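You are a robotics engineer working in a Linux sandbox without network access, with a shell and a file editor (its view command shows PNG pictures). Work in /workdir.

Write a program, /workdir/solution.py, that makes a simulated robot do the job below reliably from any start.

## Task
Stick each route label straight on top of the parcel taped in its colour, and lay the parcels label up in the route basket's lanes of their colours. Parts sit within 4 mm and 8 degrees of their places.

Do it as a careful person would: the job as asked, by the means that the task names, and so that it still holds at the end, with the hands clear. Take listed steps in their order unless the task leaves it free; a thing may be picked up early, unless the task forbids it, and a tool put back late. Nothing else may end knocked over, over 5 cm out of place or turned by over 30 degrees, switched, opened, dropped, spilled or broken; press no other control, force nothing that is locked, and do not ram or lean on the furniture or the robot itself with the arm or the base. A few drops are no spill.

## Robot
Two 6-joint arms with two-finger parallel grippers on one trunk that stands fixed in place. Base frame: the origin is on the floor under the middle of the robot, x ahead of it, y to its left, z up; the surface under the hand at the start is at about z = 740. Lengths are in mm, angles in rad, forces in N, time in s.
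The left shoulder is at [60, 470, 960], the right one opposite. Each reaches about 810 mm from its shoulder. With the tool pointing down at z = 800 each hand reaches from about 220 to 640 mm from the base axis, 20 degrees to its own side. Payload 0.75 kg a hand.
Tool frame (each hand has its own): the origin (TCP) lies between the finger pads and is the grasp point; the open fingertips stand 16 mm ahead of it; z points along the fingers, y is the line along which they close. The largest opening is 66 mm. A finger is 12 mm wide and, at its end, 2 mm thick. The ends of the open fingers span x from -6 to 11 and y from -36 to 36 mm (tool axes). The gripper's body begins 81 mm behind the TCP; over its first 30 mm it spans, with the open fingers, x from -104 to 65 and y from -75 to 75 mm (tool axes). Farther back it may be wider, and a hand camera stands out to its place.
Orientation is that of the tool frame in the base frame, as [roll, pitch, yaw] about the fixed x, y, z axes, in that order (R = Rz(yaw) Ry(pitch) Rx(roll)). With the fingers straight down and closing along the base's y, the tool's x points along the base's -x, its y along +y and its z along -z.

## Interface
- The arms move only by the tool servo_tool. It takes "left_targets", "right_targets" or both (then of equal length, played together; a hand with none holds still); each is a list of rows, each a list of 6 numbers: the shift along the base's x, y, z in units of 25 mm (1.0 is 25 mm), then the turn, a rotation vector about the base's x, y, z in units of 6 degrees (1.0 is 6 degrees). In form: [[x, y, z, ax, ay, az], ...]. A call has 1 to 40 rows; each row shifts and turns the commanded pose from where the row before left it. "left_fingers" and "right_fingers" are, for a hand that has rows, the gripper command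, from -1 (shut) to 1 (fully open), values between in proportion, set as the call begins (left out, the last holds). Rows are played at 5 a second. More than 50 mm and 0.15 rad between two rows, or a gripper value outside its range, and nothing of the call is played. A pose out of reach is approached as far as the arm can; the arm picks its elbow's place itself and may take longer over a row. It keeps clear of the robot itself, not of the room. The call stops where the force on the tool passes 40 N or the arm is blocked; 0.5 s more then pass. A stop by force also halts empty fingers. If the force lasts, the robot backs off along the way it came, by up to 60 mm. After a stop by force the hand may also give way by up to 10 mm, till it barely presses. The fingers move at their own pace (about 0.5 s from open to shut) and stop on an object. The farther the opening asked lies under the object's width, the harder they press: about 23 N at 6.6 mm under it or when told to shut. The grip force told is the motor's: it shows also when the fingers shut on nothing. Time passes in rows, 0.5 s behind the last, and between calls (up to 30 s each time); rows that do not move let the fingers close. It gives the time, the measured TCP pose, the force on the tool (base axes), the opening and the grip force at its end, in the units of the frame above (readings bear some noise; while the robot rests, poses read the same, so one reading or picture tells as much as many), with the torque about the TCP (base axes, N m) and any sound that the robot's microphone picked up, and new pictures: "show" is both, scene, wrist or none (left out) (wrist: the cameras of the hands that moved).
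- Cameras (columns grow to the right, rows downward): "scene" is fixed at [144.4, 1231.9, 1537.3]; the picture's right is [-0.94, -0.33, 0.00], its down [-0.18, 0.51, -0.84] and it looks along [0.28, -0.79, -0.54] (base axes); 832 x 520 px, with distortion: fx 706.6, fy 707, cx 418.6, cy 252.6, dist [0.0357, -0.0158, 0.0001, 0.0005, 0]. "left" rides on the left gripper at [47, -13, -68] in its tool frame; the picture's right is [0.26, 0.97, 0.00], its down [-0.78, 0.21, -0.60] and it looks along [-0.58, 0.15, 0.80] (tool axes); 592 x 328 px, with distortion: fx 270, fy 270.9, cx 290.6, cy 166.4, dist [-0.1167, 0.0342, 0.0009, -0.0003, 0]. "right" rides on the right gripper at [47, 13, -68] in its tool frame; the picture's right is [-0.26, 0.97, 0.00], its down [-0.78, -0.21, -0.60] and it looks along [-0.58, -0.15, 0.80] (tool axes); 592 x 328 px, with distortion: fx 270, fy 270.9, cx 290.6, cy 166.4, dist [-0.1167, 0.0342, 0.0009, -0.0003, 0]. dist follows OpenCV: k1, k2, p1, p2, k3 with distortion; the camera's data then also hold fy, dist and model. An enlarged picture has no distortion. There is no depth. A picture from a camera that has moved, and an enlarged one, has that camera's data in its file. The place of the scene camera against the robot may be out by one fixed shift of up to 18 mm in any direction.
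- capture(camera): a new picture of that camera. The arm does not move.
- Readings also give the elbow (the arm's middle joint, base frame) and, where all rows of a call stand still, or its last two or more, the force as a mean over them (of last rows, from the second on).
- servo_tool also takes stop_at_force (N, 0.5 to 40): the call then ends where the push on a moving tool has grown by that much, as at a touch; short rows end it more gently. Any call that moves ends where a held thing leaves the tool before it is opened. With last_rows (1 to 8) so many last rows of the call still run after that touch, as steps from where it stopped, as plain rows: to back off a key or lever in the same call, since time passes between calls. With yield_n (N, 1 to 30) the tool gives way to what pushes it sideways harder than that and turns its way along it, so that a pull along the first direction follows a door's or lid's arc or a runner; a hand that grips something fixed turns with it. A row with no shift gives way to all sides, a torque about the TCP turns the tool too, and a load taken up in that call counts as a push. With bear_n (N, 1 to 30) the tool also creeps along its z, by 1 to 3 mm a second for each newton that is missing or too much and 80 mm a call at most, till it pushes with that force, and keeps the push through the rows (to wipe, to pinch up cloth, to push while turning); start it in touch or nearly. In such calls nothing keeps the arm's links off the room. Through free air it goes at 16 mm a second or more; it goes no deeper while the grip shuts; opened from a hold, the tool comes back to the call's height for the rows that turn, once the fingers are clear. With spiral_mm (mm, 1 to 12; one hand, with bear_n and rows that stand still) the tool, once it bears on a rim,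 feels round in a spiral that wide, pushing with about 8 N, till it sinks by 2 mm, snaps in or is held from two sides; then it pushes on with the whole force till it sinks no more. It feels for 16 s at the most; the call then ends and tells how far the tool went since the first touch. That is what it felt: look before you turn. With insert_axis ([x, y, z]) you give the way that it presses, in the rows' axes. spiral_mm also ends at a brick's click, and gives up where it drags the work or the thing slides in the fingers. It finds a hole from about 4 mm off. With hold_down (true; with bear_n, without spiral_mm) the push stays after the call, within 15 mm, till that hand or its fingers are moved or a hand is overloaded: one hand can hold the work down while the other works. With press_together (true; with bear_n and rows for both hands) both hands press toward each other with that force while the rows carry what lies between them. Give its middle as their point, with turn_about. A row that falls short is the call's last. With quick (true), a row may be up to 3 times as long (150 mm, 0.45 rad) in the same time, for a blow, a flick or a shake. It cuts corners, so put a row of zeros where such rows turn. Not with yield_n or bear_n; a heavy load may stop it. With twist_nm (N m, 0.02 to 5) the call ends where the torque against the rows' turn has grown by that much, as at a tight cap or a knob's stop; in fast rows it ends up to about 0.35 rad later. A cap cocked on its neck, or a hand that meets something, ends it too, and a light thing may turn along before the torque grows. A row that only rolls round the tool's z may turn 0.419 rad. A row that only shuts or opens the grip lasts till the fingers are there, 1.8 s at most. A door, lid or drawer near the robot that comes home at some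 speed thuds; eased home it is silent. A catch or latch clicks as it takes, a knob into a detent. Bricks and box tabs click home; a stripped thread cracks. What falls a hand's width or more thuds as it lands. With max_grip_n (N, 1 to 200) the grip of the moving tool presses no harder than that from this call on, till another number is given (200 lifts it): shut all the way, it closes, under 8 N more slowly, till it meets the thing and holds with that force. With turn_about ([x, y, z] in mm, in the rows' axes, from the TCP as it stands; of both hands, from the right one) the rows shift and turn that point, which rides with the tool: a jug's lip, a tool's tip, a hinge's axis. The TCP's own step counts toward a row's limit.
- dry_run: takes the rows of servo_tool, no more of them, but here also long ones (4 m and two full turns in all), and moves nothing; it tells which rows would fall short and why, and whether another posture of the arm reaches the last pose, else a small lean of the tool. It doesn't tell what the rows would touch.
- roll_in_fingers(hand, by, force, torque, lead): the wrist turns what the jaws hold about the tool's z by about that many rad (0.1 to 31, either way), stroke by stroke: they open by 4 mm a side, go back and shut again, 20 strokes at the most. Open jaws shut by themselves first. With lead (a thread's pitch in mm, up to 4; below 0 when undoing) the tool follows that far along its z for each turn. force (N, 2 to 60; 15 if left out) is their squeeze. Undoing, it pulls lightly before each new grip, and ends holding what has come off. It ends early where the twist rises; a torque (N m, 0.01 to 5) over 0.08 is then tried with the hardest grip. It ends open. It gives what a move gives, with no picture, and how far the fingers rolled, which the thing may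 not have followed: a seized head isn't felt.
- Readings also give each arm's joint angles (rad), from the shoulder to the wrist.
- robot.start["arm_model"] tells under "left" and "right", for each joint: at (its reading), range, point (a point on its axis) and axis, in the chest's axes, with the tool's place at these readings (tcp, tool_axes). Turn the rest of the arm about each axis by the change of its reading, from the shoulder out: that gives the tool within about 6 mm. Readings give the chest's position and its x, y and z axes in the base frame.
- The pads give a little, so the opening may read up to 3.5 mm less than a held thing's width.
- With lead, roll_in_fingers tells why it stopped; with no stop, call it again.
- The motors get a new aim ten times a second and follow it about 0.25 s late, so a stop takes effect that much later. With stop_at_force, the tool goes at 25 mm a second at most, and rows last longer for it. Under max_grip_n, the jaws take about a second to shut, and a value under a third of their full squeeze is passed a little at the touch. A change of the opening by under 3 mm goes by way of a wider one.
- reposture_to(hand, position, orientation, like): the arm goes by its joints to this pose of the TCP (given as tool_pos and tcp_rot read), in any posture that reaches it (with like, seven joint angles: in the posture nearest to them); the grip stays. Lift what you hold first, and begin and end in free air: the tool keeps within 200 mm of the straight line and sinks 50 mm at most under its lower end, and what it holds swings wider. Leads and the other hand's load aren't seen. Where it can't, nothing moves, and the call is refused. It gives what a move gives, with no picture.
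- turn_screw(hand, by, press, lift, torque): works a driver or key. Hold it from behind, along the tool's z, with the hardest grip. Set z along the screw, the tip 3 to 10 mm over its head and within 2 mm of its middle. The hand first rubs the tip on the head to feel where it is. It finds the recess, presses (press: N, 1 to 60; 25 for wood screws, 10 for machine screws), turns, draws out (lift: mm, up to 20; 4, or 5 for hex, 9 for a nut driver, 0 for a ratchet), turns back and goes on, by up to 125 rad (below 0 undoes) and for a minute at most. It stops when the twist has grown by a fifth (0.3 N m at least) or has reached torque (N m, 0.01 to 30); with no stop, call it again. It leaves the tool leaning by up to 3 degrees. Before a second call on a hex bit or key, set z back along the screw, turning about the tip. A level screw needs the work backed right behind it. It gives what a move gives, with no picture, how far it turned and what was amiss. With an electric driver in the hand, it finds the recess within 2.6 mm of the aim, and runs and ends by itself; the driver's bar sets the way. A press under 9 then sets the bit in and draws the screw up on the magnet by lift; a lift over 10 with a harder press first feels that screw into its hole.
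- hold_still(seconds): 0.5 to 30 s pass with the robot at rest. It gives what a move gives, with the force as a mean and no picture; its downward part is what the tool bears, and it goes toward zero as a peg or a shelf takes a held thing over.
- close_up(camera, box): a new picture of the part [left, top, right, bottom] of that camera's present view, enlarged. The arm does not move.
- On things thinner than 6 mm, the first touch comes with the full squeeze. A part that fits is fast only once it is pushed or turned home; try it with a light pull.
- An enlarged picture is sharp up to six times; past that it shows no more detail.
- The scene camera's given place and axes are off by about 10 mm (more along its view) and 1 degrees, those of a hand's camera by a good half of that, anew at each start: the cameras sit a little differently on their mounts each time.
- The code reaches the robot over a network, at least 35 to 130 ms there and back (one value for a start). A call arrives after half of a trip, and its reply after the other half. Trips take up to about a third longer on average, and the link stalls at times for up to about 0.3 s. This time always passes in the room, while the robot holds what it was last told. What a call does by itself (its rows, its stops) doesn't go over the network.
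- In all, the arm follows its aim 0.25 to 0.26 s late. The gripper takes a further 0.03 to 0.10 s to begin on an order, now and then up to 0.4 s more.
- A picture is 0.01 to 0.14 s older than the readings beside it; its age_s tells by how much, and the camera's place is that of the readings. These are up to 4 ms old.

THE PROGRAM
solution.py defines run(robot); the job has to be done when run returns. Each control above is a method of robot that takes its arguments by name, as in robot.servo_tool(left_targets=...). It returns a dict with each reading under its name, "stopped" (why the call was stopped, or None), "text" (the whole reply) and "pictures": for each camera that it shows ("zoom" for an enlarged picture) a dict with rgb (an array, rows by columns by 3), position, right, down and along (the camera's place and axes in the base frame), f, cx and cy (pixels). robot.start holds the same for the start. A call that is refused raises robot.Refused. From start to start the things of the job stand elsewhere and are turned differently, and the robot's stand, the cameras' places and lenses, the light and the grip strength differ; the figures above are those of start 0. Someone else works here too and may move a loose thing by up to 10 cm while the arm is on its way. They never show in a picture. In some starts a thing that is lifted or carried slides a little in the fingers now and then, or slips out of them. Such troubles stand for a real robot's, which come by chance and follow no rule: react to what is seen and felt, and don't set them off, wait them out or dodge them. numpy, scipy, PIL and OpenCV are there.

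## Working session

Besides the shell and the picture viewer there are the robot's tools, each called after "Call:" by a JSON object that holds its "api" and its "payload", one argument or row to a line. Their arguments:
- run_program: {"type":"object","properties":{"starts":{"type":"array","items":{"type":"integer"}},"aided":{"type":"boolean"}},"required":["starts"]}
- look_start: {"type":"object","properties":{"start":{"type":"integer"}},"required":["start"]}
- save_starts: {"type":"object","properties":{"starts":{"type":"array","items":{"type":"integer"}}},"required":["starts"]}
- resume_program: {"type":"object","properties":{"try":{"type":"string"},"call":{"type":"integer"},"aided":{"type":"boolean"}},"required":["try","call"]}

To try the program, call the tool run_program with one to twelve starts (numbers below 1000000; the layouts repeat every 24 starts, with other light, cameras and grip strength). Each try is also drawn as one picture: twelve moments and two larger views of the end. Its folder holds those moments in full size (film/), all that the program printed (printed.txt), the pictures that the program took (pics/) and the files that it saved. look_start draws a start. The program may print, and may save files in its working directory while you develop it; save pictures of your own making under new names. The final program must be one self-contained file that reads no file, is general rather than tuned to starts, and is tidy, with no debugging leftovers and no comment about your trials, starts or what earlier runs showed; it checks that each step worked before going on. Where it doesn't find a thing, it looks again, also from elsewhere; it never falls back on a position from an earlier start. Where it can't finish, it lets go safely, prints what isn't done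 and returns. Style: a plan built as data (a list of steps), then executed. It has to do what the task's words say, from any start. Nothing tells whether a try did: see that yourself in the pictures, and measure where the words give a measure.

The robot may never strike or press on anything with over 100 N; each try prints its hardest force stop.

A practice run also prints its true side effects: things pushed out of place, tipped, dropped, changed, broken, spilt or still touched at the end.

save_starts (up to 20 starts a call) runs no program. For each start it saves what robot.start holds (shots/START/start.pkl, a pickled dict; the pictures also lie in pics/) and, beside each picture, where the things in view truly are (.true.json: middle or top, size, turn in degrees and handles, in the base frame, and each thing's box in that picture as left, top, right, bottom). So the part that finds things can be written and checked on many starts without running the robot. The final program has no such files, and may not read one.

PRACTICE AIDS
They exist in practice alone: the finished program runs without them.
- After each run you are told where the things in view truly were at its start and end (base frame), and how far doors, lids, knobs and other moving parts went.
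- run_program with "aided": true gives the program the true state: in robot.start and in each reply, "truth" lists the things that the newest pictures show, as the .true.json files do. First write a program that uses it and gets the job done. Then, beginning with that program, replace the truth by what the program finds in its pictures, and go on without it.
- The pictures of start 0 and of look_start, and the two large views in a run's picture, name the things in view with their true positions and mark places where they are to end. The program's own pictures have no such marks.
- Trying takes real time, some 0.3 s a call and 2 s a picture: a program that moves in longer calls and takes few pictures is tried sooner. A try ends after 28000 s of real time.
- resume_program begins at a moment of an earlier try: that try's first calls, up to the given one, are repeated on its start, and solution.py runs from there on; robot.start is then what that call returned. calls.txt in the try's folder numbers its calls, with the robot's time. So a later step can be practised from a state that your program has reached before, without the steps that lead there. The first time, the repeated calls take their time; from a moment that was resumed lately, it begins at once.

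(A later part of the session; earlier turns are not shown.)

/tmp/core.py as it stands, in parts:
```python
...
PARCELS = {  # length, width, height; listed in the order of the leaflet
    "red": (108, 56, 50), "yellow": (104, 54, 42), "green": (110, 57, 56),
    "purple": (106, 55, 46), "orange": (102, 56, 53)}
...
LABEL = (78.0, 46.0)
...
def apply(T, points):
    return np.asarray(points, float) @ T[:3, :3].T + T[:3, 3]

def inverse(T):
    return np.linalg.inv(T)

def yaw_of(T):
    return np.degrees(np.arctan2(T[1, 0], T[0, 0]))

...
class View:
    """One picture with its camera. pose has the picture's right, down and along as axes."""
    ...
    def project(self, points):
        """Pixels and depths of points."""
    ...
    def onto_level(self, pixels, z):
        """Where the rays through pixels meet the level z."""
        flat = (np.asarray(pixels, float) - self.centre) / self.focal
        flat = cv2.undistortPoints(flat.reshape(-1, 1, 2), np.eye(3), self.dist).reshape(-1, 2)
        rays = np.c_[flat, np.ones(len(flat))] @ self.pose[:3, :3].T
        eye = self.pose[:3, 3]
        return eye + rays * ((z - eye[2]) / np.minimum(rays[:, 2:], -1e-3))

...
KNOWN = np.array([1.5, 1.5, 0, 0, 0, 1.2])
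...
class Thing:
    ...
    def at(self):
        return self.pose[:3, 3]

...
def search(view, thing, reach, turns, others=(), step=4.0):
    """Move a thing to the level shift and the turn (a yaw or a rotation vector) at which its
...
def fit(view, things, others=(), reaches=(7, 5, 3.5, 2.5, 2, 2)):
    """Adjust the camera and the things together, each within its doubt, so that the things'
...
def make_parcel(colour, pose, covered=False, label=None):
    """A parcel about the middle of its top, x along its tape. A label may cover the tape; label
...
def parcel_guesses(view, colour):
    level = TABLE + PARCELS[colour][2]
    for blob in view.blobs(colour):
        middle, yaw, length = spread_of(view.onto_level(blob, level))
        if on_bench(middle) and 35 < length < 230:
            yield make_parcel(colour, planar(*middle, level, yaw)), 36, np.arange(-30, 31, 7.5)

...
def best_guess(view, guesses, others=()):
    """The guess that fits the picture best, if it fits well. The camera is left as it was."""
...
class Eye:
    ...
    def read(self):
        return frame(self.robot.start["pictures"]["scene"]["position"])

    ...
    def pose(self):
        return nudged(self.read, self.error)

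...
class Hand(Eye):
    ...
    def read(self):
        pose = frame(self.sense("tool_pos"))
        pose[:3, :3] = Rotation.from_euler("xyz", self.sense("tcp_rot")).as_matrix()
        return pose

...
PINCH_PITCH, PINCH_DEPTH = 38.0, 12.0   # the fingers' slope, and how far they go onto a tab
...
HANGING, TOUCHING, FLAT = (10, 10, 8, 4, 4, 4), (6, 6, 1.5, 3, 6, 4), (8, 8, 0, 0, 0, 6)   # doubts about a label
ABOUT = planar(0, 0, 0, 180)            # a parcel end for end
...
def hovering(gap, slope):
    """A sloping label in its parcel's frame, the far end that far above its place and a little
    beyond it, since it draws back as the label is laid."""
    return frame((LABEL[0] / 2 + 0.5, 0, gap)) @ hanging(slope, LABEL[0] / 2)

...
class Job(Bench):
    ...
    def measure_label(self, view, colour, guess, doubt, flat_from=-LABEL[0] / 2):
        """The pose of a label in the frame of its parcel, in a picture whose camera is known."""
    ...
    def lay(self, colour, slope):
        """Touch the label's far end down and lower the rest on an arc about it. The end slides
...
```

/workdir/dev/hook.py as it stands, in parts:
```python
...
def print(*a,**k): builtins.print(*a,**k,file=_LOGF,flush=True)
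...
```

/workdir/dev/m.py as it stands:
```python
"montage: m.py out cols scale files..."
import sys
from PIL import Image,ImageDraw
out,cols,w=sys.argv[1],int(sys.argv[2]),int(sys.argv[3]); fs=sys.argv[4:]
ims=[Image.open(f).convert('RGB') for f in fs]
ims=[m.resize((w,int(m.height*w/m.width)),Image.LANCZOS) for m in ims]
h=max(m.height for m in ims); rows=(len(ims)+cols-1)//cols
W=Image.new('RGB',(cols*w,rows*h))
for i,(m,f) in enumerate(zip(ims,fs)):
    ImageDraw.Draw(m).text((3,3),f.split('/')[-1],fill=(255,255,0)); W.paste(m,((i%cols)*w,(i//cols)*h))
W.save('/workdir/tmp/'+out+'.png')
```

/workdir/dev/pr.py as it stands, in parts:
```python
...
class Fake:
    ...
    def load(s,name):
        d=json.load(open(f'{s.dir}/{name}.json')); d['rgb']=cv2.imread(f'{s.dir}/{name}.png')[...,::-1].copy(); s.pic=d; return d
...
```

View /workdir/runs/061_start171/film.png

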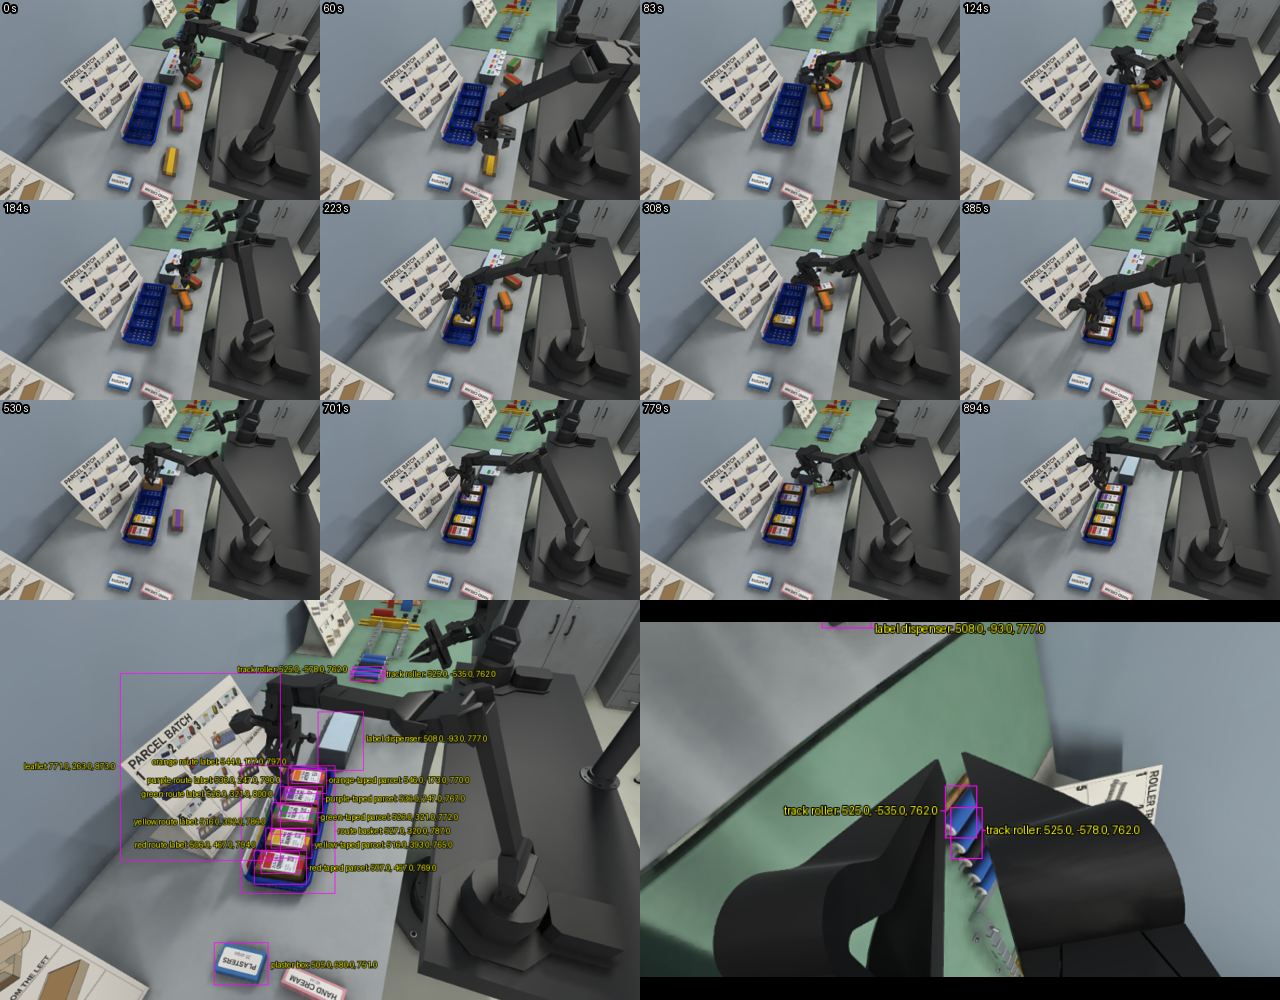

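```bash
cd /workdir && awk '$2>400 && $2<500' runs/061_start171/calls.txt | tr '\n' ';' | cut -c1-4000; echo; python3 - <<'E'
import glob,os
calls=[l.split() for l in open('/workdir/runs/061_start171/calls.txt')]
caps=[(int(c[0]),float(c[1])) for c in calls if c[3] in('capture','close_up')]
pics=[p for p in sorted(glob.glob('/workdir/runs/061_start171/pics/*.png')) if not os.path.basename(p).startswith('000')]
print(len(caps),len(pics))
for c,p in zip(caps,pics):
    if 400<c[1]<510: print(c,os.path.basename(p))
E
```

```text
275 400.5 s servo_tool;276 404.9 s servo_tool;277 405.6 s servo_tool;278 406.4 s servo_tool;279 407.2 s servo_tool;280 407.2 s capture;281 408.5 s servo_tool;282 408.5 s capture;283 409.5 s servo_tool;284 409.6 s capture;285 411.2 s servo_tool;286 411.2 s capture;287 412.7 s servo_tool;288 414.4 s servo_tool;289 415.6 s servo_tool;290 415.6 s capture;291 416.8 s servo_tool;292 417.7 s servo_tool;293 420.0 s reposture_to;294 420.8 s servo_tool;295 421.7 s servo_tool;296 424.3 s servo_tool;297 425.1 s servo_tool;298 425.1 s capture;299 426.8 s servo_tool;300 426.9 s capture;301 428.3 s servo_tool;302 428.4 s capture;303 429.8 s servo_tool;304 432.4 s servo_tool;305 432.6 s capture;306 433.5 s servo_tool;307 436.1 s servo_tool;308 436.9 s servo_tool;309 437.0 s capture;310 437.9 s servo_tool;311 441.0 s servo_tool;312 441.1 s capture;313 442.4 s servo_tool;314 442.5 s capture;315 444.4 s servo_tool;316 444.5 s capture;317 445.6 s servo_tool;318 445.7 s capture;319 446.7 s servo_tool;320 447.9 s servo_tool;321 449.3 s servo_tool;322 449.3 s capture;323 450.4 s servo_tool;324 450.4 s capture;325 451.4 s servo_tool;326 451.5 s capture;327 452.6 s servo_tool;328 452.6 s capture;329 453.4 s servo_tool;330 454.2 s servo_tool;331 455.0 s servo_tool;332 455.7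 s servo_tool;333 457.1 s servo_tool;334 458.2 s servo_tool;335 459.4 s servo_tool;336 461.0 s servo_tool;337 462.4 s servo_tool;338 464.9 s servo_tool;339 466.1 s servo_tool;340 467.6 s servo_tool;341 471.8 s servo_tool;342 472.9 s servo_tool;343 474.9 s servo_tool;344 475.0 s capture;345 476.8 s servo_tool;346 478.4 s servo_tool;347 487.0 s servo_tool;348 489.3 s servo_tool;349 490.5 s servo_tool;350 491.5 s servo_tool;351 491.5 s capture;352 493.1 s servo_tool;353 494.7 s servo_tool;

175 175
(280, 407.2) 313_left.png
(282, 408.5) 315_left.png
(284, 409.6) 317_left.png
(286, 411.2) 319_left.png
(290, 415.6) 323_left.png
(298, 425.1) 331_right.png
(300, 426.9) 334_right.png
(302, 428.4) 336_right.png
(305, 432.6) 339_right.png
(309, 437.0) 343_right.png
(312, 441.1) 346_left.png
(314, 442.5) 348_left.png
(316, 444.5) 350_left.png
(318, 445.7) 352_left.png
(322, 449.3) 356_left.png
(324, 450.4) 359_left.png
(326, 451.5) 361_left.png
(328, 452.6) 363_left.png
(344, 475.0) 380_left.png
(351, 491.5) 387_left.png
(358, 507.6) 395_left.png
```

```bash
cd /workdir/runs/061_start171/pics && python3 /workdir/dev/m.py f171 3 592 346_left.png 348_left.png 350_left.png 352_left.png 356_left.png 359_left.png 361_left.png 363_left.png 380_left.png 387_left.png 395_left.png 343_right.png
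```

```text
(no output)
```

View /workdir/tmp/f171.png

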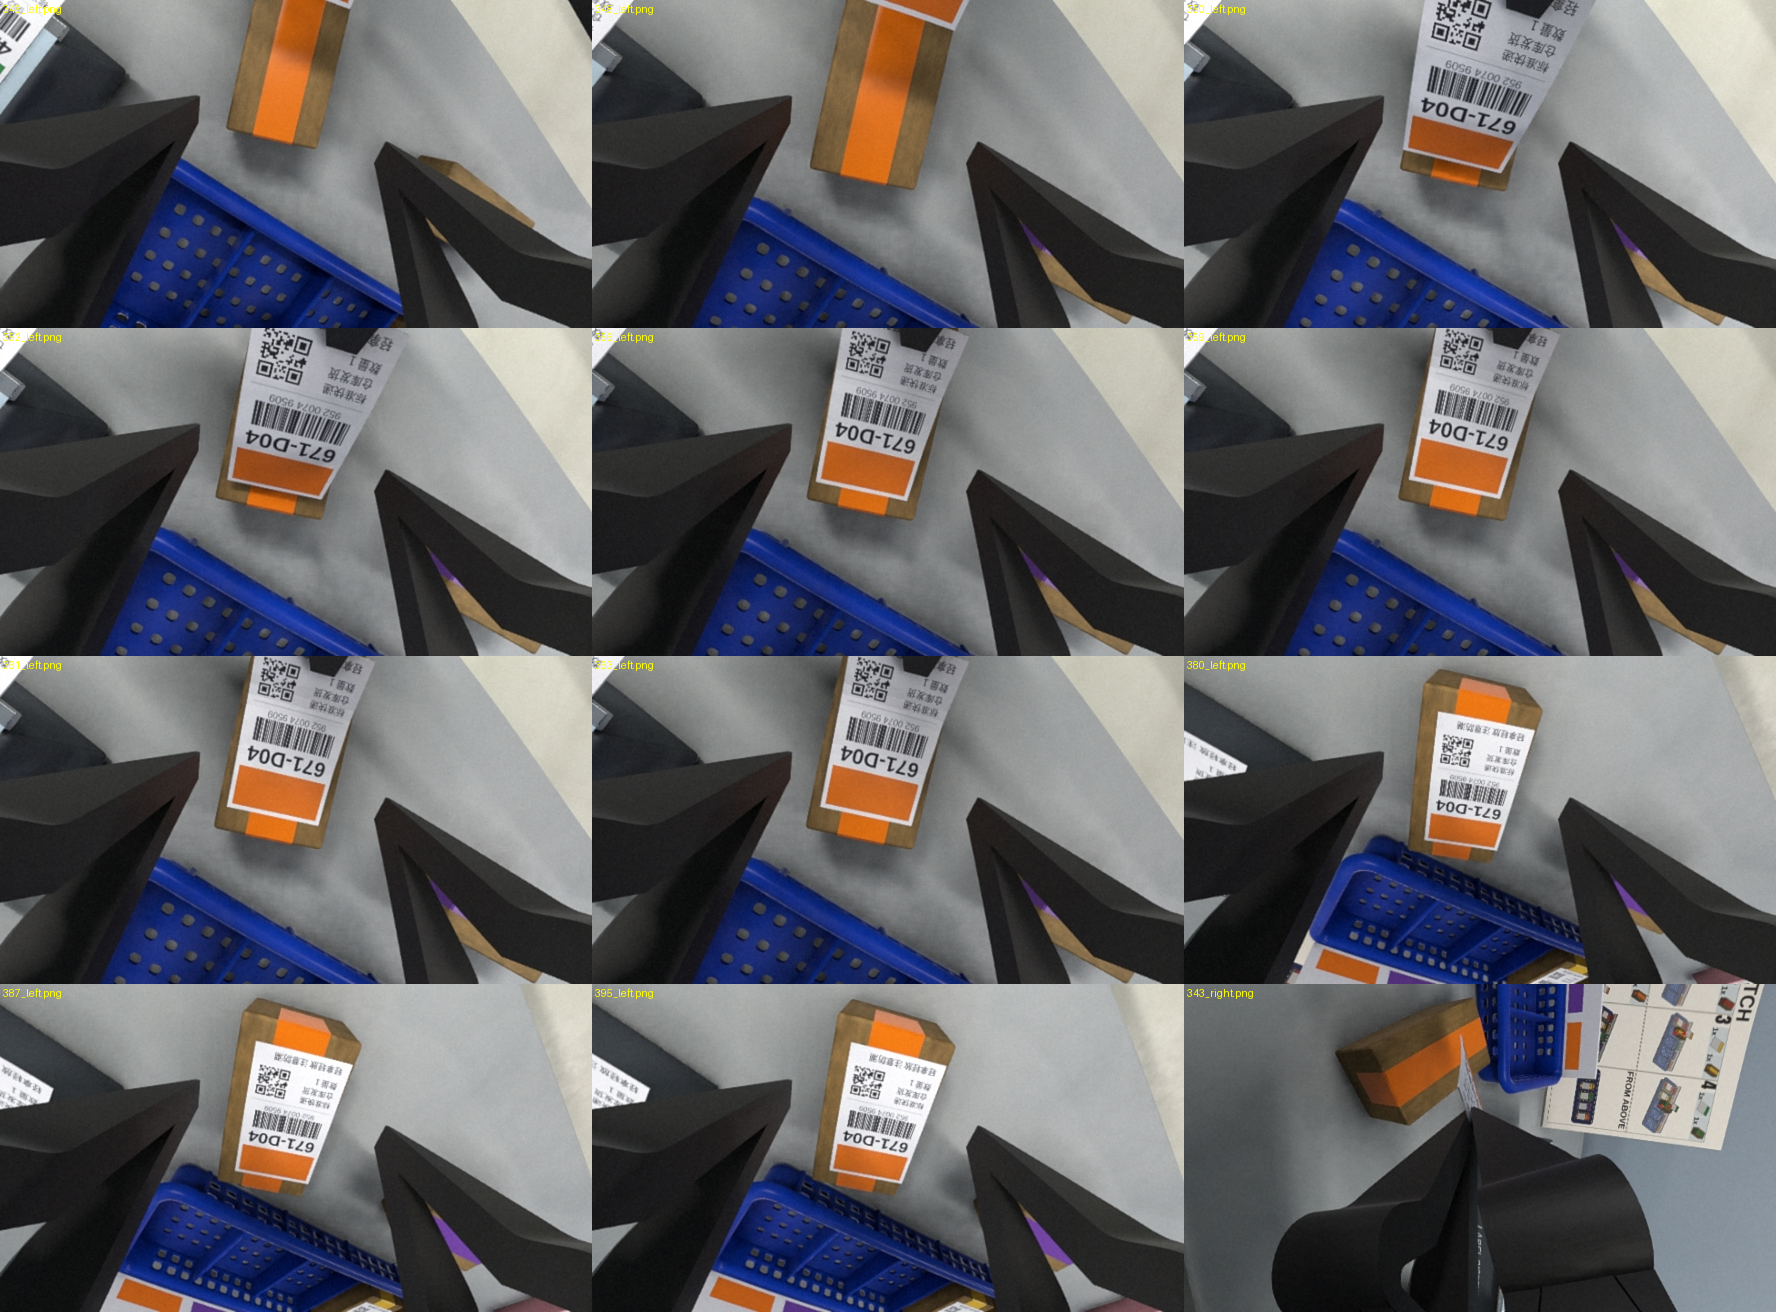

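```bash
cd /workdir && cat dev/dbg.py | head -40; cat dev/x5.py | head -80; cat dev/hook.py | head -60; cat runs/061_start171/pics/356_left.json; ls runs/061_start171/pics | head -8; ls shots | head -50 | tr '\n' ' '
```

```text
import glob,json,pickle,sys
for f in sorted(glob.glob('/workdir/src/[a-d]_*.py')): exec(open(f).read())
np.set_printoptions(precision=1,suppress=True,linewidth=220)
def draw(view,things,others=(),k=1.5,gamma=.75,reach=2):
    im=cv2.resize(view.rgb,None,fx=k,fy=k,interpolation=cv2.INTER_CUBIC); im=np.uint8(255*(im/255)**gamma)
    cs,_=cv2.findContours(view.hidden,cv2.RETR_LIST,cv2.CHAIN_APPROX_SIMPLE); cv2.drawContours(im,[np.int32(c*k) for c in cs],-1,(0,255,255),1)
    for t in things:
        P,ac,_,sc,off=find_edges(view,t,[*things,*others],reach)
        if not len(P): continue
        for u,o,s in zip(view.project(P)[0],off,sc):
            c=(255,0,0) if np.isnan(o) else (0,255,0) if abs(o)<2.5*np.hypot(.35,.5/s) else (255,0,255)
            cv2.circle(im,tuple(np.int32(((u+.5)*k-.5)*16)),16,c,-1,cv2.LINE_AA,4)
    return im
def sheet(ims,cols,name='a'):
    h=max(m.shape[0] for m in ims); w=max(m.shape[1] for m in ims); rows=(len(ims)+cols-1)//cols
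    W=np.zeros((rows*h,cols*w,3),np.uint8)
    for i,m in enumerate(ims): W[i//cols*h:i//cols*h+m.shape[0],i%cols*w:i%cols*w+m.shape[1]]=m
    cv2.imwrite(f'/workdir/tmp/{name}.png',W[...,::-1])
def start(s): return pickle.load(open(f'/workdir/shots/{s}/start.pkl','rb'))
def truth(s):
    th={}
    for c in ['scene','left','right']:
        for t in json.load(open(f'/workdir/shots/{s}/pics/000_{c}.true.json'))['things']: th[t['name']]=t
    return th
def true_parcels(th):
    return {c:make_parcel(c,planar(*th[c+'-taped parcel']['centre'][:2],TABLE+PARCELS[c][2],th[c+'-taped parcel']['yaw']+90)) for c in PARCELS if c+'-taped parcel' in th}
def true_labels(th):
    return {c:Thing(c,planar(*th[c+' route label']['centre'][:2],TABLE+LINER,th[c+' route label']['yaw']+90),band_edges(c)) for c in PARCELS if c+' route label' in th}
def group(things):
    return Thing('all',np.eye(4),[moved([t.edges],t.pose) for t in things],doubt=np.zeros(6))
def align(view,things,reach=45):
    "camera only: coarse shift, then fit"
    g=group(things); search(view,g,reach,[0]); d=g.at.copy(); view.pose=shifted(view.pose,-d); view.pivot=view.pivot-d
    for t in things: t.doubt=np.array([.4,.4,0,0,0,.4])
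    fit(view,things,reaches=(14,10,7,5,3.5,2.5,2,2))
def rect(view,T,xr,yr,k=3,grid=20,gamma=.7):
    "plane z=0 of T: columns along x, rows along y"
    a,b=np.meshgrid(np.arange(xr[0],xr[1],1/k),np.arange(yr[0],yr[1],1/k))
    u=view.project(apply(T,np.stack([a,b,0*a],-1)))[0].astype(np.float32)
    im=cv2.remap(view.rgb,u,None,cv2.INTER_CUBIC); im=np.uint8(255*(im/255)**gamma)
_run=run
def brief(c):
    a,b=rel_label(c),rel_lane(c)
    return c[:3]+('' if a is None or abs(a).max()>40 else ' L%.0f,%.0f,%.0f'%tuple(a[[0,1,3]]))+('' if b is None or abs(b[:2]).max()>40 else ' P%.0f,%.0f,%.0f'%(*b[:2],wrap(b[3],180)))
def run(robot):
    try: _run(Spy(robot))
    except Exception: print(traceback.format_exc()); say(traceback.format_exc()[-400:])
    for t in TROUBLES[:5]: say(t)
    say('wall',round(time.time()-T0),*map(brief,PARCELS))


# ======================= dev hook
import pickle, time, traceback
np.set_printoptions(precision=1, suppress=True, linewidth=200)
LOG=[]; TRUTH={}; NPIC=[0]
def draw(view,things,k=1.5,gamma=.75,reach=2):
    im=cv2.resize(view.rgb,None,fx=k,fy=k,interpolation=cv2.INTER_CUBIC); im=np.uint8(255*(im/255)**gamma)
    cs,_=cv2.findContours(view.hidden,cv2.RETR_LIST,cv2.CHAIN_APPROX_SIMPLE); cv2.drawContours(im,[np.int32(c*k) for c in cs],-1,(0,255,255),1)
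    for t in things:
        P,ac,_,sc,off=find_edges(view,t,things,reach)
        if not len(P): continue
        for u,o,s in zip(view.project(P)[0],off,sc):
            c=(255,0,0) if np.isnan(o) else (0,255,0) if abs(o)<2.5*np.hypot(.35,.5/s) else (255,0,255)
            cv2.circle(im,tuple(np.int32(((u+.5)*k-.5)*16)),16,c,-1,cv2.LINE_AA,4)
    return im
class Spy:
    def __init__(s,r): s.r=r; s.start=r.start; s.Refused=r.Refused; s.note(r.start); s.n=0
    def note(s,rep):
        for t in rep.get('truth') or []: TRUTH[t['name']]=t
    def __getattr__(s,n):
        f=getattr(s.r,n)
        def g(**k):
            rep=f(**k); s.note(rep); s.n+=1; s.last=rep
            if rep.get('stopped'): print('   [stop]',s.n,rep['stopped'][:150])
            return rep
        return g
def tp(name):
    n={'basket':'route basket','dispenser':'label dispenser'}.get(name,name+'-taped parcel' if name in PARCELS else name)
    t=TRUTH.get(n)
    if t is None: return None
    T=planar(*t['centre'],t['yaw']+90)
    return T@frame((-35,0,0)) if name=='dispenser' else T
_view=Eye.view; NV=[0]; _DUMP=open('looks.pkl','wb')
def view_(self,part=None):
    v=_view(self,part); NV[0]+=1; b=self.bench
    td=lambda t: None if t is None else {k:(x.astype(np.float32) if k=='edges' else x) for k,x in t.__dict__.items()}
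    import zlib
    pickle.dump(zlib.compress(pickle.dumps(dict(n=NV[0],L=NPIC[0]+1,eye=self.name,part=part,view={k:x for k,x in v.__dict__.items() if k not in('rgb','image')},
        things={n:td(t) for n,t in b.things.items()},anchored=b.anchored,reading={k:x for k,x in b.reading.items() if k not in('pictures','truth','text')},truth=dict(TRUTH),
        eyes={e.name:dict(error=e.error,lens=e.lens,doubt=e.doubt,grasp=getattr(e,'grasp',None),sure_at=getattr(e,'sure_at',None),errors=getattr(e,'errors',None),turning=getattr(e,'turning',None),load=td(e.load)) for e in (b.scene,*b.hands)},job={k:getattr(b,k) for k in ('stuck','swing','known_bench','missing','taken_from','station','slot')},scene_at=b.robot.start['pictures']['scene']['position']))),_DUMP); _DUMP.flush()
    return v
Eye.view=view_
_look=Bench.look; SEEN=[[]]; _reg=Bench.register
def reg_(self,e,v):
    r=_reg(self,e,v); SEEN[0]=r[0]; return r
Bench.register=reg_
def look(self,eye,*names,**k):
    e0=eye.error.copy(); r=_look(self,eye,*names,**k); v=self.last_view; NPIC[0]+=1
    ts=list(self.things.values())+[h.load for h in self.hands if h.load and h.load.name not in PARCELS and 0]
    cv2.imwrite(f'L{NPIC[0]:03d}_{eye.name}.jpg',draw(v,ts,k=1.5 if eye.name!='scene' else 1.1)[...,::-1])
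    print(f' L{NPIC[0]} c{self.robot.n} {eye.name} missed {r} err {eye.error}',' '.join(f'{t.name[:3]}:{t.found}/{t.sought}~{t.match:.2f}' for t in ts if t.name in names or t in SEEN[0]))
    return r
Bench.look=look
def report(job):
    out=[]
    for n,t in job.things.items():
        T=tp(n)
        if T is not None: d=t.at-T[:3,3]; out.append(f'{n[:3]}({d[0]:.0f},{d[1]:.0f},{wrap(yaw_of(t.pose)-yaw_of(T),180 if n in PARCELS else 360):.1f})')
    print(' map-truth',' '.join(out))
{"position": [411.4, 143.8, 928.9], "right": [-0.706, 0.701, 0.1004], "down": [0.708, 0.6951, 0.125], "along": [0.0178, 0.1594, -0.987], "f": 270.0, "cx": 290.6, "cy": 166.4, "fy": 270.9, "dist": [-0.1167, 0.0342, 0.0009, -0.0003, 0], "model": "radial", "age_s": 0.04}000_left.json
000_left.png
000_right.json
000_right.png
000_scene.json
000_scene.png
001_left.json
001_left.png
0 1 10 11 12 13 14 148 149 15 155 16 17 18 19 2 20 21 22 23 3 4 5 6 7 8 9 
```

```bash
cd /workdir && cat src/b_vision.py
```

```text
# ---------------------------------------------------------------- pictures

def features(rgb):
    """Log brightness and two log colour ratios: their steps ignore gain and colour cast."""
    r, g, b = np.moveaxis(np.log(np.asarray(rgb, np.float32) + 12), -1, 0)
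    return np.stack([(r + g + b) / 3, r - g, (r + g) / 2 - b], -1)


def smoothed(rgb):
    return cv2.GaussianBlur(features(rgb), (0, 0), 0.8)


def contrast(inside, outside, brightness=0.0):
    """Weights that score the feature step from one paint to another as 1."""
    step = features(PAINT[inside]) - features(PAINT[outside])
    weights = step * (brightness, 1, 1)
    return weights / (weights @ step)


class View:
    """One picture with its camera. pose has the picture's right, down and along as axes."""

    def __init__(self, picture):
        self.rgb = picture["rgb"]
        self.size = np.array(self.rgb.shape[1::-1])
        self.image = smoothed(self.rgb)
        self.focal = np.array([picture["f"], picture.get("fy", picture["f"])])
        self.centre = np.array([picture["cx"], picture["cy"]])
        self.dist = np.asarray(picture.get("dist", np.zeros(5)), float)
        self.pose = frame(picture["position"])
        axes = np.column_stack([picture[k] for k in ("right", "down", "along")])
        self.pose[:3, :3] = Rotation.from_matrix(axes).as_matrix()
        self.pivot = self.pose[:3, 3].copy()
        self.doubt = np.array([12, 12, 12, 1, 1, 1], float)
        self.hidden = np.zeros(self.rgb.shape[:2], np.uint8)

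    def project(self, points):
        """Pixels and depths of points."""
        c = (points - self.pose[:3, 3]) @ self.pose[:3, :3]
        depth = np.maximum(c[..., 2], 1.0)
        x, y = c[..., 0] / depth, c[..., 1] / depth
        if self.dist.any():
            k1, k2, p1, p2 = self.dist[:4]
            r2 = np.minimum(x * x + y * y, 4.0)
            gain = 1 + k1 * r2 + k2 * r2 * r2
            x, y = (x * gain + 2 * p1 * x * y + p2 * (r2 + 2 * x * x),
                    y * gain + 2 * p2 * x * y + p1 * (r2 + 2 * y * y))
        return np.stack([x, y], -1) * self.focal + self.centre, depth

    def onto_level(self, pixels, z):
        """Where the rays through pixels meet the level z."""
        flat = (np.asarray(pixels, float) - self.centre) / self.focal
        flat = cv2.undistortPoints(flat.reshape(-1, 1, 2), np.eye(3), self.dist).reshape(-1, 2)
        rays = np.c_[flat, np.ones(len(flat))] @ self.pose[:3, :3].T
        eye = self.pose[:3, 3]
        return eye + rays * ((z - eye[2]) / np.minimum(rays[:, 2:], -1e-3))

    def shows(self, pixels):
        inside = ((pixels > 3) & (pixels < self.size - 4)).all(-1)
        at = np.clip(pixels, 0, self.size - 1).astype(int)
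        return inside & (self.hidden[at[..., 1], at[..., 0]] == 0)

    def sample(self, pixels):
        """Features at an (n, m, 2) array of pixels."""
        return cv2.remap(self.image, pixels.astype(np.float32), None, cv2.INTER_LINEAR,
                         borderMode=cv2.BORDER_REPLICATE)

    def hide(self, points, margin=3):
        """Mark the outline of a convex body as hidden."""
        pixels, depth = self.project(points)
        if (depth > 8).sum() >= 3:
            hull = cv2.convexHull(np.clip(pixels[depth > 8], -4000, 4000).astype(np.int32))
            cv2.fillConvexPoly(self.hidden, hull, 1)
            cv2.polylines(self.hidden, [hull], True, 1, 2 * margin + 1)

    def tints(self):
        """Hue, saturation and value in linear light, balanced on the grey parts of the picture.
        Glare on the tape adds white, which changes neither hue nor saturation times value."""
        linear = (cv2.GaussianBlur(self.rgb.astype(np.float32), (0, 0), 0.7) / 255) ** 2.2
        light = self.image[..., 0]
        grey = (np.linalg.norm(self.image[..., 1:], axis=-1) < 0.3) & (light > np.median(light))
        white = np.median(linear[grey], axis=0) if grey.any() else np.float32(0.25)
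        return cv2.cvtColor(linear / white, cv2.COLOR_RGB2HSV)

    def painted(self, paint, pixel=None):
        """Which pixels, or whether one, has a paint. Yellow has the hue of card, but is purer
        or stronger."""
        tints = self.tints if pixel is None else self.tints[round(pixel[1]), round(pixel[0])]
        (hue, tolerance, least, pure), (h, s, v) = HUES[paint], np.moveaxis(tints, -1, 0)
        strong = (s * v > least) | ((s > pure) & (s * v > least / 2))
        return (np.abs(wrap(h - hue)) < tolerance) & strong & (s > 0.25)

    def blobs(self, paint):
        """The pixels of each patch of a paint, the largest first."""
        mask = (self.painted(paint) & (self.hidden == 0)).astype(np.uint8)
        mask = cv2.morphologyEx(mask, cv2.MORPH_OPEN, np.ones((2, 2)))
        count, marks, stats, _ = cv2.connectedComponentsWithStats(mask)
        order = sorted(range(1, count), key=lambda i: -stats[i, cv2.CC_STAT_AREA])
        return [np.argwhere(marks == i)[:, ::-1] for i in order[:12] if stats[i, cv2.CC_STAT_AREA] >= 8]


# ---------------------------------------------------------------- shapes as coloured edges

def edge(a, b, out, weights, faces=(), radius=0.0, room=4.0, spacing=5.0, fine=False):
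    """Samples along an edge from a to b. out points from its inside paint to its outside one;
    room is how wide both paints are at least. With one face normal the edge shows while that
    face does; with two it is an outline, rounded by radius, and shows while just one of them
    does. Fine edges repeat too closely to be sought from afar."""
    a, b = np.asarray(a, float), np.asarray(b, float)
    count = max(1, round(np.linalg.norm(b - a) / spacing))
    normals = list(faces) + [(0, 0, 0)] * (2 - len(faces))
    row = np.r_[unit(b - a), unit(out), weights, normals[0], normals[1], radius, room, fine]
    return np.c_[a + np.outer((np.arange(count) + 0.5) / count, b - a), np.tile(row, (count, 1))]


def patch(middle, half_u, half_v, weights, trim=0.85, **options):
    """The four edges of a painted rectangle that faces along half_u x half_v."""
    middle, u, v = (np.asarray(p, float) for p in (middle, half_u, half_v))
    return [edge(middle + a - trim * b, middle + a + trim * b, a, weights,
                 [unit(np.cross(u, v))], **options) for a, b in ((u, v), (-u, v), (v, u), (-v, u))]


UNSURE = np.array([30, 30, 0, 0, 0, 10.0])
KNOWN = np.array([1.5, 1.5, 0, 0, 0, 1.2])
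FIRM = np.array([0.3, 0.3, 0, 0, 0, 0.15])


class Thing:
    """A rigid shape: its pose, how unsure that is (mm, degrees), its edges, its solids, and
    marks (paint, point) by whose colours it is told from its like."""

    def __init__(self, name, pose, edges=(), solids=(), marks=(), doubt=UNSURE):
        self.name, self.pose, self.solids, self.marks = name, pose, list(solids), list(marks)
        self.edges = np.vstack([np.zeros((0, 21)), *edges])
        self.doubt = np.array(doubt, float)
        self.match, self.found, self.sought = 0.0, 0, 0

    @property
    def at(self):
        return self.pose[:3, 3]

    def guessed_at(self, pose):
        guess = copy.copy(self)
        guess.pose, guess.doubt = pose, UNSURE
        return guess

    def hides(self, eye, points, pose=None):
        """Which of the points lie behind this thing, seen from the eye."""
        back = inverse(self.pose if pose is None else pose)
        eye, rays = apply(back, eye), (points - eye) @ back[:3, :3].T
        rays = np.where(np.abs(rays) < 1e-6, 1e-6, rays)
        hidden = np.zeros(len(points), bool)
        for solid in self.solids:
            cuts = (solid[:, None] - eye) / rays
            enter, leave = cuts.min(0).max(-1), cuts.max(0).min(-1)
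            hidden |= (enter < leave) & (leave > 0) & ((1 - enter) * np.linalg.norm(rays, axis=-1) > 11)
        return hidden

    def rate(self, hits, across, fine):
        """Note how many edge samples were found, and their share along the weaker direction."""
        self.found, self.sought = int(hits.sum()), len(hits)
        share, endwise = self.found / max(self.sought, 1), np.abs(across @ self.pose[:3, 1]) < 0.6
        self.match = min((hits[group].sum() + 4 * share) / (group.sum() + 4)
                         for group in (endwise & ~fine, ~endwise & ~fine))

    @property
    def fits(self):
        """Glare or shade may take some edges away, as long as most of them are there."""
        return self.found >= 12 and self.match > (0.35 if self.found > 0.7 * self.sought else 0.5)

    def has_its_colours(self, view, others=()):
        points = apply(self.pose, [point for _, point in self.marks])
        pixels = view.project(points)[0]
        seen = view.shows(pixels)
        for other in [self, *others]:
            seen &= ~other.hides(view.pose[:3, 3], points)
        right = [view.painted(paint, pixel) for (paint, _), pixel, ok in zip(self.marks, pixels, seen) if ok]
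        return len(right) > 0 and np.mean(right) > 0.45

    def outline(self, view, others=(), pose=None):
        """The edge samples that face the camera: points, outward directions across the line
        of sight, weights, room and fineness."""
        pose = self.pose if pose is None else pose
        eye, e = apply(inverse(pose), view.pose[:3, 3]), self.edges
        sight = unit(eye - e[:, :3])
        first, second = (sight * e[:, 12:15]).sum(1), (sight * e[:, 15:18]).sum(1)
        seen = np.where(e[:, 15:18].any(1), first * second < 0,
                        (first > 0.2) | ~e[:, 12:15].any(1))
        across = np.cross(e[:, 3:6], sight)
        seen &= np.linalg.norm(across, axis=1) > 0.3
        across = unit(across) * np.sign((across * e[:, 6:9]).sum(1))[:, None]
        points = apply(pose, e[:, :3] + across * e[:, 18:19])
        eye, rounded = view.pose[:3, 3], e[:, 18] > 0
        seen &= ~self.hides(eye, points, pose)
        for other in others:
            if other.name != self.name:
                alike = self.name in PARCELS and other.name in PARCELS   # card does not show against card
                seen &= ~other.hides(eye, points + 2 * (points - eye) * (alike & rounded)[:, None])
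        slant = np.where(rounded, 1.0, np.abs((across * e[:, 6:9]).sum(1)))
        return (points[seen], across[seen] @ pose[:3, :3].T, e[seen, 9:12], (e[:, 19] * slant)[seen],
                e[seen, 20] > 0)


def moved(edges, T):
    e = np.vstack(edges).copy()
    e[:, :3] = apply(T, e[:, :3])
    for k in (3, 6, 12, 15):
        e[:, k:k + 3] = e[:, k:k + 3] @ T[:3, :3].T
    return e


# ---------------------------------------------------------------- fitting shapes to a picture

def search(view, thing, reach, turns, others=(), step=4.0):
    """Move a thing to the level shift and the turn (a yaw or a rotation vector) at which its
    edges match the picture best."""
    grid = np.arange(-round(reach / step), round(reach / step) + 1) * step
    shifts = np.array([(x, y, 0) for x in grid for y in grid if np.hypot(x, y) <= reach + 1])
    best, best_pose = 0.0, thing.pose
    for turn in turns:
        pose = nudged(thing.pose, np.r_[0, 0, 0, turn * (UP if np.ndim(turn) == 0 else 1)])
        points, across, weights, _, fine = thing.outline(view, others, pose)
        pick = np.flatnonzero(~fine & (view.shows(view.project(points)[0]) | (reach > 60)))
        stride = len(pick) // 160 + 1
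        pick = pick[::stride]
        if not len(pick):
            continue
        inner, outer = (view.project(shifts[:, None] + points[pick] + k * 0.8 * step * across[pick])[0]
                        for k in (-1, 1))
        scores = ((view.sample(inner) - view.sample(outer)) * weights[pick]).sum(-1)
        total = stride * (np.clip(scores, -0.5, 0.8) * (view.shows(inner) & view.shows(outer))).sum(1)
        if total.max() > best:
            best, best_pose = total.max(), shifted(pose, shifts[total.argmax()])
    thing.pose = best_pose


def find_edges(view, thing, others, reach):
    """Look across each visible edge sample, reach mm to either side. Gives the samples' points,
    outward directions, fineness and scales (pixels a mm), and the offsets found (mm or nan)."""
    points, across, weights, room, fine = thing.outline(view, others)
    pixels, depth = view.project(points)
    normals = view.project(points + across)[0] - pixels
    keep = view.shows(pixels) & (depth > 20) & ~(fine & (reach > 3.5))
    points, across, weights, room, fine, pixels, normals = (
        a[keep] for a in (points, across, weights, room, fine, pixels, normals))
    scale = np.linalg.norm(normals, axis=1)
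    if not len(points):
        return points, across, fine, scale, scale
    span = np.maximum(reach * scale, 2.5)
    ticks = np.linspace(-1, 1, 41)
    line = pixels[:, None] + unit(normals)[:, None] * np.outer(span, ticks)[..., None]
    gap = unit(normals) * np.clip(np.minimum(0.5 * room * scale, 0.2 * span), 1.3, None)[:, None]
    inner, outer = line - gap[:, None], line + gap[:, None]
    score = ((view.sample(inner) - view.sample(outer)) * weights[:, None]).sum(-1)
    score *= view.shows(inner) & view.shows(outer)
    peak = (np.clip(score, 0, None) * np.exp(-0.7 * ticks ** 2)).argmax(1)
    rows = np.arange(len(peak))
    strength = score[rows, peak]
    near = np.abs(ticks - ticks[peak, None]) * span[:, None] <= 2 * np.linalg.norm(gap, axis=1)[:, None]
    mass = np.clip(score - 0.6 * strength[:, None], 0, None) * near
    offset = (mass * ticks).sum(1) / np.maximum(mass.sum(1), 1e-9) * span / scale
    offset[(strength < 0.22) | (np.abs(ticks[peak]) == 1)] = np.nan
    return points, across, fine, scale, offset


def fit(view, things, others=(), reaches=(7, 5, 3.5, 2.5, 2, 2)):
    """Adjust the camera and the things together, each within its doubt, so that the things'
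    edges lie on those of the picture. Each thing gets the share and count of edges matched."""
    bodies = [view, *things]
    doubts = np.concatenate([body.doubt for body in bodies])
    free, total = doubts > 0, np.zeros(len(doubts))
    for reach in reaches:
        rows, offsets, noises = [np.zeros((0, len(doubts)))], [np.zeros(0)], [np.zeros(0)]
        for k, thing in enumerate(things, 1):
            points, across, fine, scale, offset = find_edges(view, thing, [*things, *others], reach)
            noise = np.hypot(0.35, 0.5 / scale)
            thing.rate(np.abs(offset) < 2.5 * noise, across, fine)
            got = ~np.isnan(offset)
            points, across, row = points[got], across[got], np.zeros((got.sum(), len(doubts)))
            for index, sign, pivot in ((0, -1, view.pivot), (k, 1, thing.at)):
                row[:, 6 * index:6 * index + 6] = sign * np.c_[across, np.radians(np.cross(points - pivot, across))]
            rows.append(row), offsets.append(offset[got]), noises.append(noise[got])
        J, offset, noise = np.vstack(rows)[:, free], np.concatenate(offsets), np.concatenate(noises)
        prior, step = 1 / doubts[free] ** 2, np.zeros(free.sum())
        for tolerance in np.geomspace(reach, 0.25 * reach, 5):
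            miss = (offset - J @ step) / np.maximum(tolerance, 1.5 * noise)
            weight = 1 / (1 + miss ** 2) ** 2 / (2.5 * np.maximum(noise, 0.12 * reach)) ** 2
            normal = J.T @ (J * weight[:, None]) + np.diag(prior)
            step = np.linalg.solve(normal, J.T @ (weight * offset) - prior * total[free])
        steps = np.zeros(len(doubts))
        steps[free] = step
        total += steps
        view.pose = nudged(view.pose, steps[:6], view.pivot)
        view.pivot = view.pivot + steps[:3]
        for k, thing in enumerate(things, 1):
            thing.pose = nudged(thing.pose, steps[6 * k:6 * k + 6])


def fit_anew(view, things, others=()):
    """Seek fitted things once more nearby, in case they have caught on the wrong edges."""
    doubtful = [thing for thing in things if thing.match < 0.8]
    for thing in doubtful:
        search(view, thing, 14, [0], [*things, *others], step=2)
    if doubtful:
        fit(view, things, others, (3.5, 2.5, 2, 2))
```

```bash
cd /workdir && cat > dev/lay.py <<'E'
"measure the lay sequence of a clean run from its pictures"
exec(open('/workdir/dev/rp.py').read())
def pic(p):
    d=json.load(open(p[:-4]+'.json')); d['rgb']=cv2.imread(p)[...,::-1].copy(); v=View(d); v.doubt=np.zeros(6); return v
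def seqs(run):
    calls=[l.split() for l in open(f'/workdir/runs/{run}/calls.txt')]
    caps=[(int(c[0]),float(c[1])) for c in calls if c[3] in('capture','close_up')]
    pics=[p for p in sorted(glob.glob(f'/workdir/runs/{run}/pics/*.png'),key=lambda p:int(os.path.basename(p).split('_')[0])) if not os.path.basename(p).startswith('000')]
    P=[(c[0],p,np.array(json.load(open(p[:-4]+'.json'))['position'])) for c,p in zip(caps,pics)]
    out=[];k=0
    while k<len(P):
        j=k
        while j+1<len(P) and P[j+1][1].endswith('left.png') and P[k][1].endswith('left.png') and np.linalg.norm(P[j+1][2]-P[k][2])<1.0: j+=1
        if j-k>=6: out.append(P[k:j+2])
        k=j+1
    return out
def measure(seq,show=None):
    v=pic(seq[0][1]); best=None
    for c in PARCELS:
        t=best_guess(v,parcel_guesses(v,c),[])
        if t and np.linalg.norm(t.at[:2]-v.pose[:2,3])<90 and (best is None or t.found>best.found): best=t
    if best is None: return None
    c=best.name; P=best.pose
    if P[:2,0]@v.pose[:2,1]<0: P=P@ABOUT
    par=make_parcel(c,P); par.doubt=np.array([5,5,8,4,4,3.]); v.doubt=np.zeros(6); fit(v,[par],reaches=(5,3.5,2.5,2,2,1.5)); P=par.pose
    res=[]; ims=[]
    for (n,p,_),chord in zip(seq[-5:-1],(30,26,23,20)):
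        v=pic(p); v.pose=inverse(P)@v.pose; v.pivot=v.pose[:3,3].copy()
        job=Job(type('R',(),{'start':{}})()); job.things={c:make_parcel(c,np.eye(4),covered=True)}; job.things[c].doubt=KNOWN
        job.left.view=lambda v=v:v
        try:
            pl=job.measure_label(v,c,hovering(0,1.5*chord-PINCH_PITCH/2),TOUCHING,8)
            e=apply(job.things[c].pose@pl,(LABEL[0]/2,0,0)); g=apply(job.things[c].pose@hovering(0,0),(LABEL[0]/2,0,0))
            m=v.onto_level([v.project(e)[0]],0)[0]-g; res.append([m[0],m[1],yaw_of(pl)])
        except Trouble as e: res.append([np.nan]*3)
    v=pic(seq[-1][1]); par=make_parcel(c,P,True,np.eye(4)); search(v,par,24,[-4,0,4],step=2); par=make_parcel(c,par.pose,True); par.doubt=np.array([5,5,8,4,4,3.]); fit(v,[par],reaches=(5,3.5,2.5,2,2,1.5))
    v.pose=inverse(par.pose)@v.pose; v.pivot=v.pose[:3,3].copy(); job.things={c:make_parcel(c,np.eye(4),covered=True)}; job.things[c].doubt=KNOWN
    try: pl=job.measure_label(v,c,np.eye(4),FLAT,0); res.append([pl[0,3],pl[1,3],yaw_of(pl)])
    except Trouble: res.append([np.nan]*3)
    return c,len(seq)-6,np.array(res)
def one(run):
    out=[]
    for s in seqs(run):
        r=measure(s)
        if r: out.append((run,s[0][0],*r))
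    return out
if __name__=='__main__':
    import multiprocessing as mp
    runs=[os.path.basename(r) for a in sys.argv[1:] for r in sorted(glob.glob(f'/workdir/runs/{a}*'))]
    with mp.Pool(4) as pool: R=[x for o in pool.map(one,runs) for x in o]
    pickle.dump(R,open('/workdir/tmp/lay.pkl','wb'))
    for run,n,c,k,r in R:
        if len(runs)<3 or not np.hypot(*r[-1,:2])<2.0: print(run[-3:],n,c[:3],k,' | '.join('%4.1f %4.1f %4.1f'%tuple(x) for x in r))
E
nproc; OMP_NUM_THREADS=1 python3 dev/lay.py 061_start171 061_start168
```

```text
2
```

```bash
cd /workdir && python3 - <<'E'
import sys; sys.argv=['x']; __name__='m'
exec(open('/workdir/dev/lay.py').read())
for n in (346,348,350,352,356,359,361,363,380):
    print(n,json.load(open(f'runs/061_start171/pics/{n}_left.json'))['position'])
S=seqs('061_start171'); print([(s[0][0],len(s)) for s in S])
E
grep -n "def parcel_guesses" -A22 src/d_find.py;  grep -n "def best_guess" -A22 src/d_find.py
```

```text
346 [426.6, 148.9, 955.5]
348 [412.4, 143.6, 930.9]
350 [411.8, 143.8, 930.0]
352 [411.7, 143.7, 929.8]
356 [411.4, 143.8, 928.9]
359 [411.2, 143.8, 928.8]
361 [411.1, 143.7, 928.6]
363 [411.0, 143.7, 928.5]
380 [320.2, 93.9, 924.7]
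[]
13:def parcel_guesses(view, colour):
14-    level = TABLE + PARCELS[colour][2]
15-    for blob in view.blobs(colour):
16-        middle, yaw, length = spread_of(view.onto_level(blob, level))
17-        if on_bench(middle) and 35 < length < 230:
18-            yield make_parcel(colour, planar(*middle, level, yaw)), 36, np.arange(-30, 31, 7.5)
19-
20-
21-def labelled_guesses(view, parcel):
22-    """A label leaves too little of the tape to tell which way its parcel lies."""
23-    level = TABLE + PARCELS[parcel.name][2]
24-    for blob in view.blobs(parcel.name)[:6]:
25-        middle, _, length = spread_of(view.onto_level(blob, level))
26-        if on_bench(middle) and 15 < length < 120:
27-            yield parcel.guessed_at(planar(*middle, level, 0)), 64, np.arange(0, 360, 10)
28-
29-
30-def basket_guesses(view):
31-    for blob in view.blobs("blue")[:2]:
32-        middle, yaw, length = spread_of(view.onto_level(blob, TABLE + 30))
33-        if on_bench(middle) and length > 200:
34-            for turn, end in itertools.product((90, -90), (1, -1)):
35-                pose = planar(*middle, TABLE, yaw + turn) @ frame((0, end * (length / 2 - 200), 0))
68:def best_guess(view, guesses, others=()):
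69-    """The guess that fits the picture best, if it fits well. The camera is left as it was."""
70-    fitted = []
71-    for thing, reach, turns in guesses:
72-        search(view, thing, reach, turns, others)
73-        seen_from = copy.copy(view)
74-        fit(seen_from, [thing], others)
75-        fit_anew(seen_from, [thing], others)
76-        if thing.match > 0.55 and thing.found >= 35 and thing.has_its_colours(seen_from, others):
77-            place = view.onto_level([seen_from.project(thing.at)[0]], thing.at[2])[0]
78-            thing.pose = shifted(thing.pose, place - thing.at)
79-            fitted.append(thing)
80-    return max(fitted, key=lambda thing: thing.match * thing.found, default=None)
```

```bash
cd /workdir && sed -i 's/np.linalg.norm(P\[j+1\]\[2\]-P\[k\]\[2\])<1.0/np.linalg.norm(P[j+1][2]-P[j][2])<2.5/; s/mp.Pool(4)/mp.Pool(2)/' dev/lay.py && time OMP_NUM_THREADS=1 python3 dev/lay.py 061_start171 061_start168
```

```text
171 62 yel 2  0.3 -1.2 -0.3 | -0.5  0.1 -0.4 | -1.1 -1.8 -0.0 | -1.1 -0.6 -0.4 | -0.1 -0.8  0.4
171 190 red 2  0.6 -1.3 -0.6 | -0.6  0.0 -0.4 | -0.4 -0.1 -0.2 | -1.3 -0.2 -0.1 | -0.2 -0.4  0.1
171 314 ora 2  1.1 -1.5 -0.1 | -0.2 -1.1 -0.0 | -0.9 -0.2  0.2 | -0.9  0.5  0.1 | -1.0  4.6  0.7
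171 442 pur 2 -0.1  0.1 -0.1 | -1.7  0.5  0.1 | -2.1  1.4  0.3 | -1.6  0.9  0.0 | -0.1  0.0 -0.2
171 569 gre 2  0.9  0.1  0.2 | -0.5  0.9 -0.0 | -0.1 -0.2 -0.1 | -0.8 -0.5 -0.0 |  0.3 -0.5  0.5
168 69 yel 2 -0.5  0.6  0.9 | -0.6 -1.0  0.9 | -0.4 -0.4  0.7 | -0.8  0.2  0.7 | -0.5 -1.8  0.4
168 200 pur 5 -0.2  1.5  0.5 | -1.3  0.1  0.8 | -1.1  0.1  0.6 | -1.0 -0.6  0.3 |  0.5 -0.7 -0.1
168 345 red 3 -0.3 -0.9 -0.3 | -0.1  0.0  0.2 | -1.3 -0.4 -0.2 | -0.4 -0.5 -0.1 |  0.0 -0.5 -0.9
168 472 ora 3 -0.7  0.6  0.2 | -0.8 -0.6  0.0 | -0.8  0.8  0.3 | -0.6 -1.9 -0.1 |  0.1 -1.4 -0.5
real	0m7.533s
user	0m8.020s
sys	0m0.460s
```

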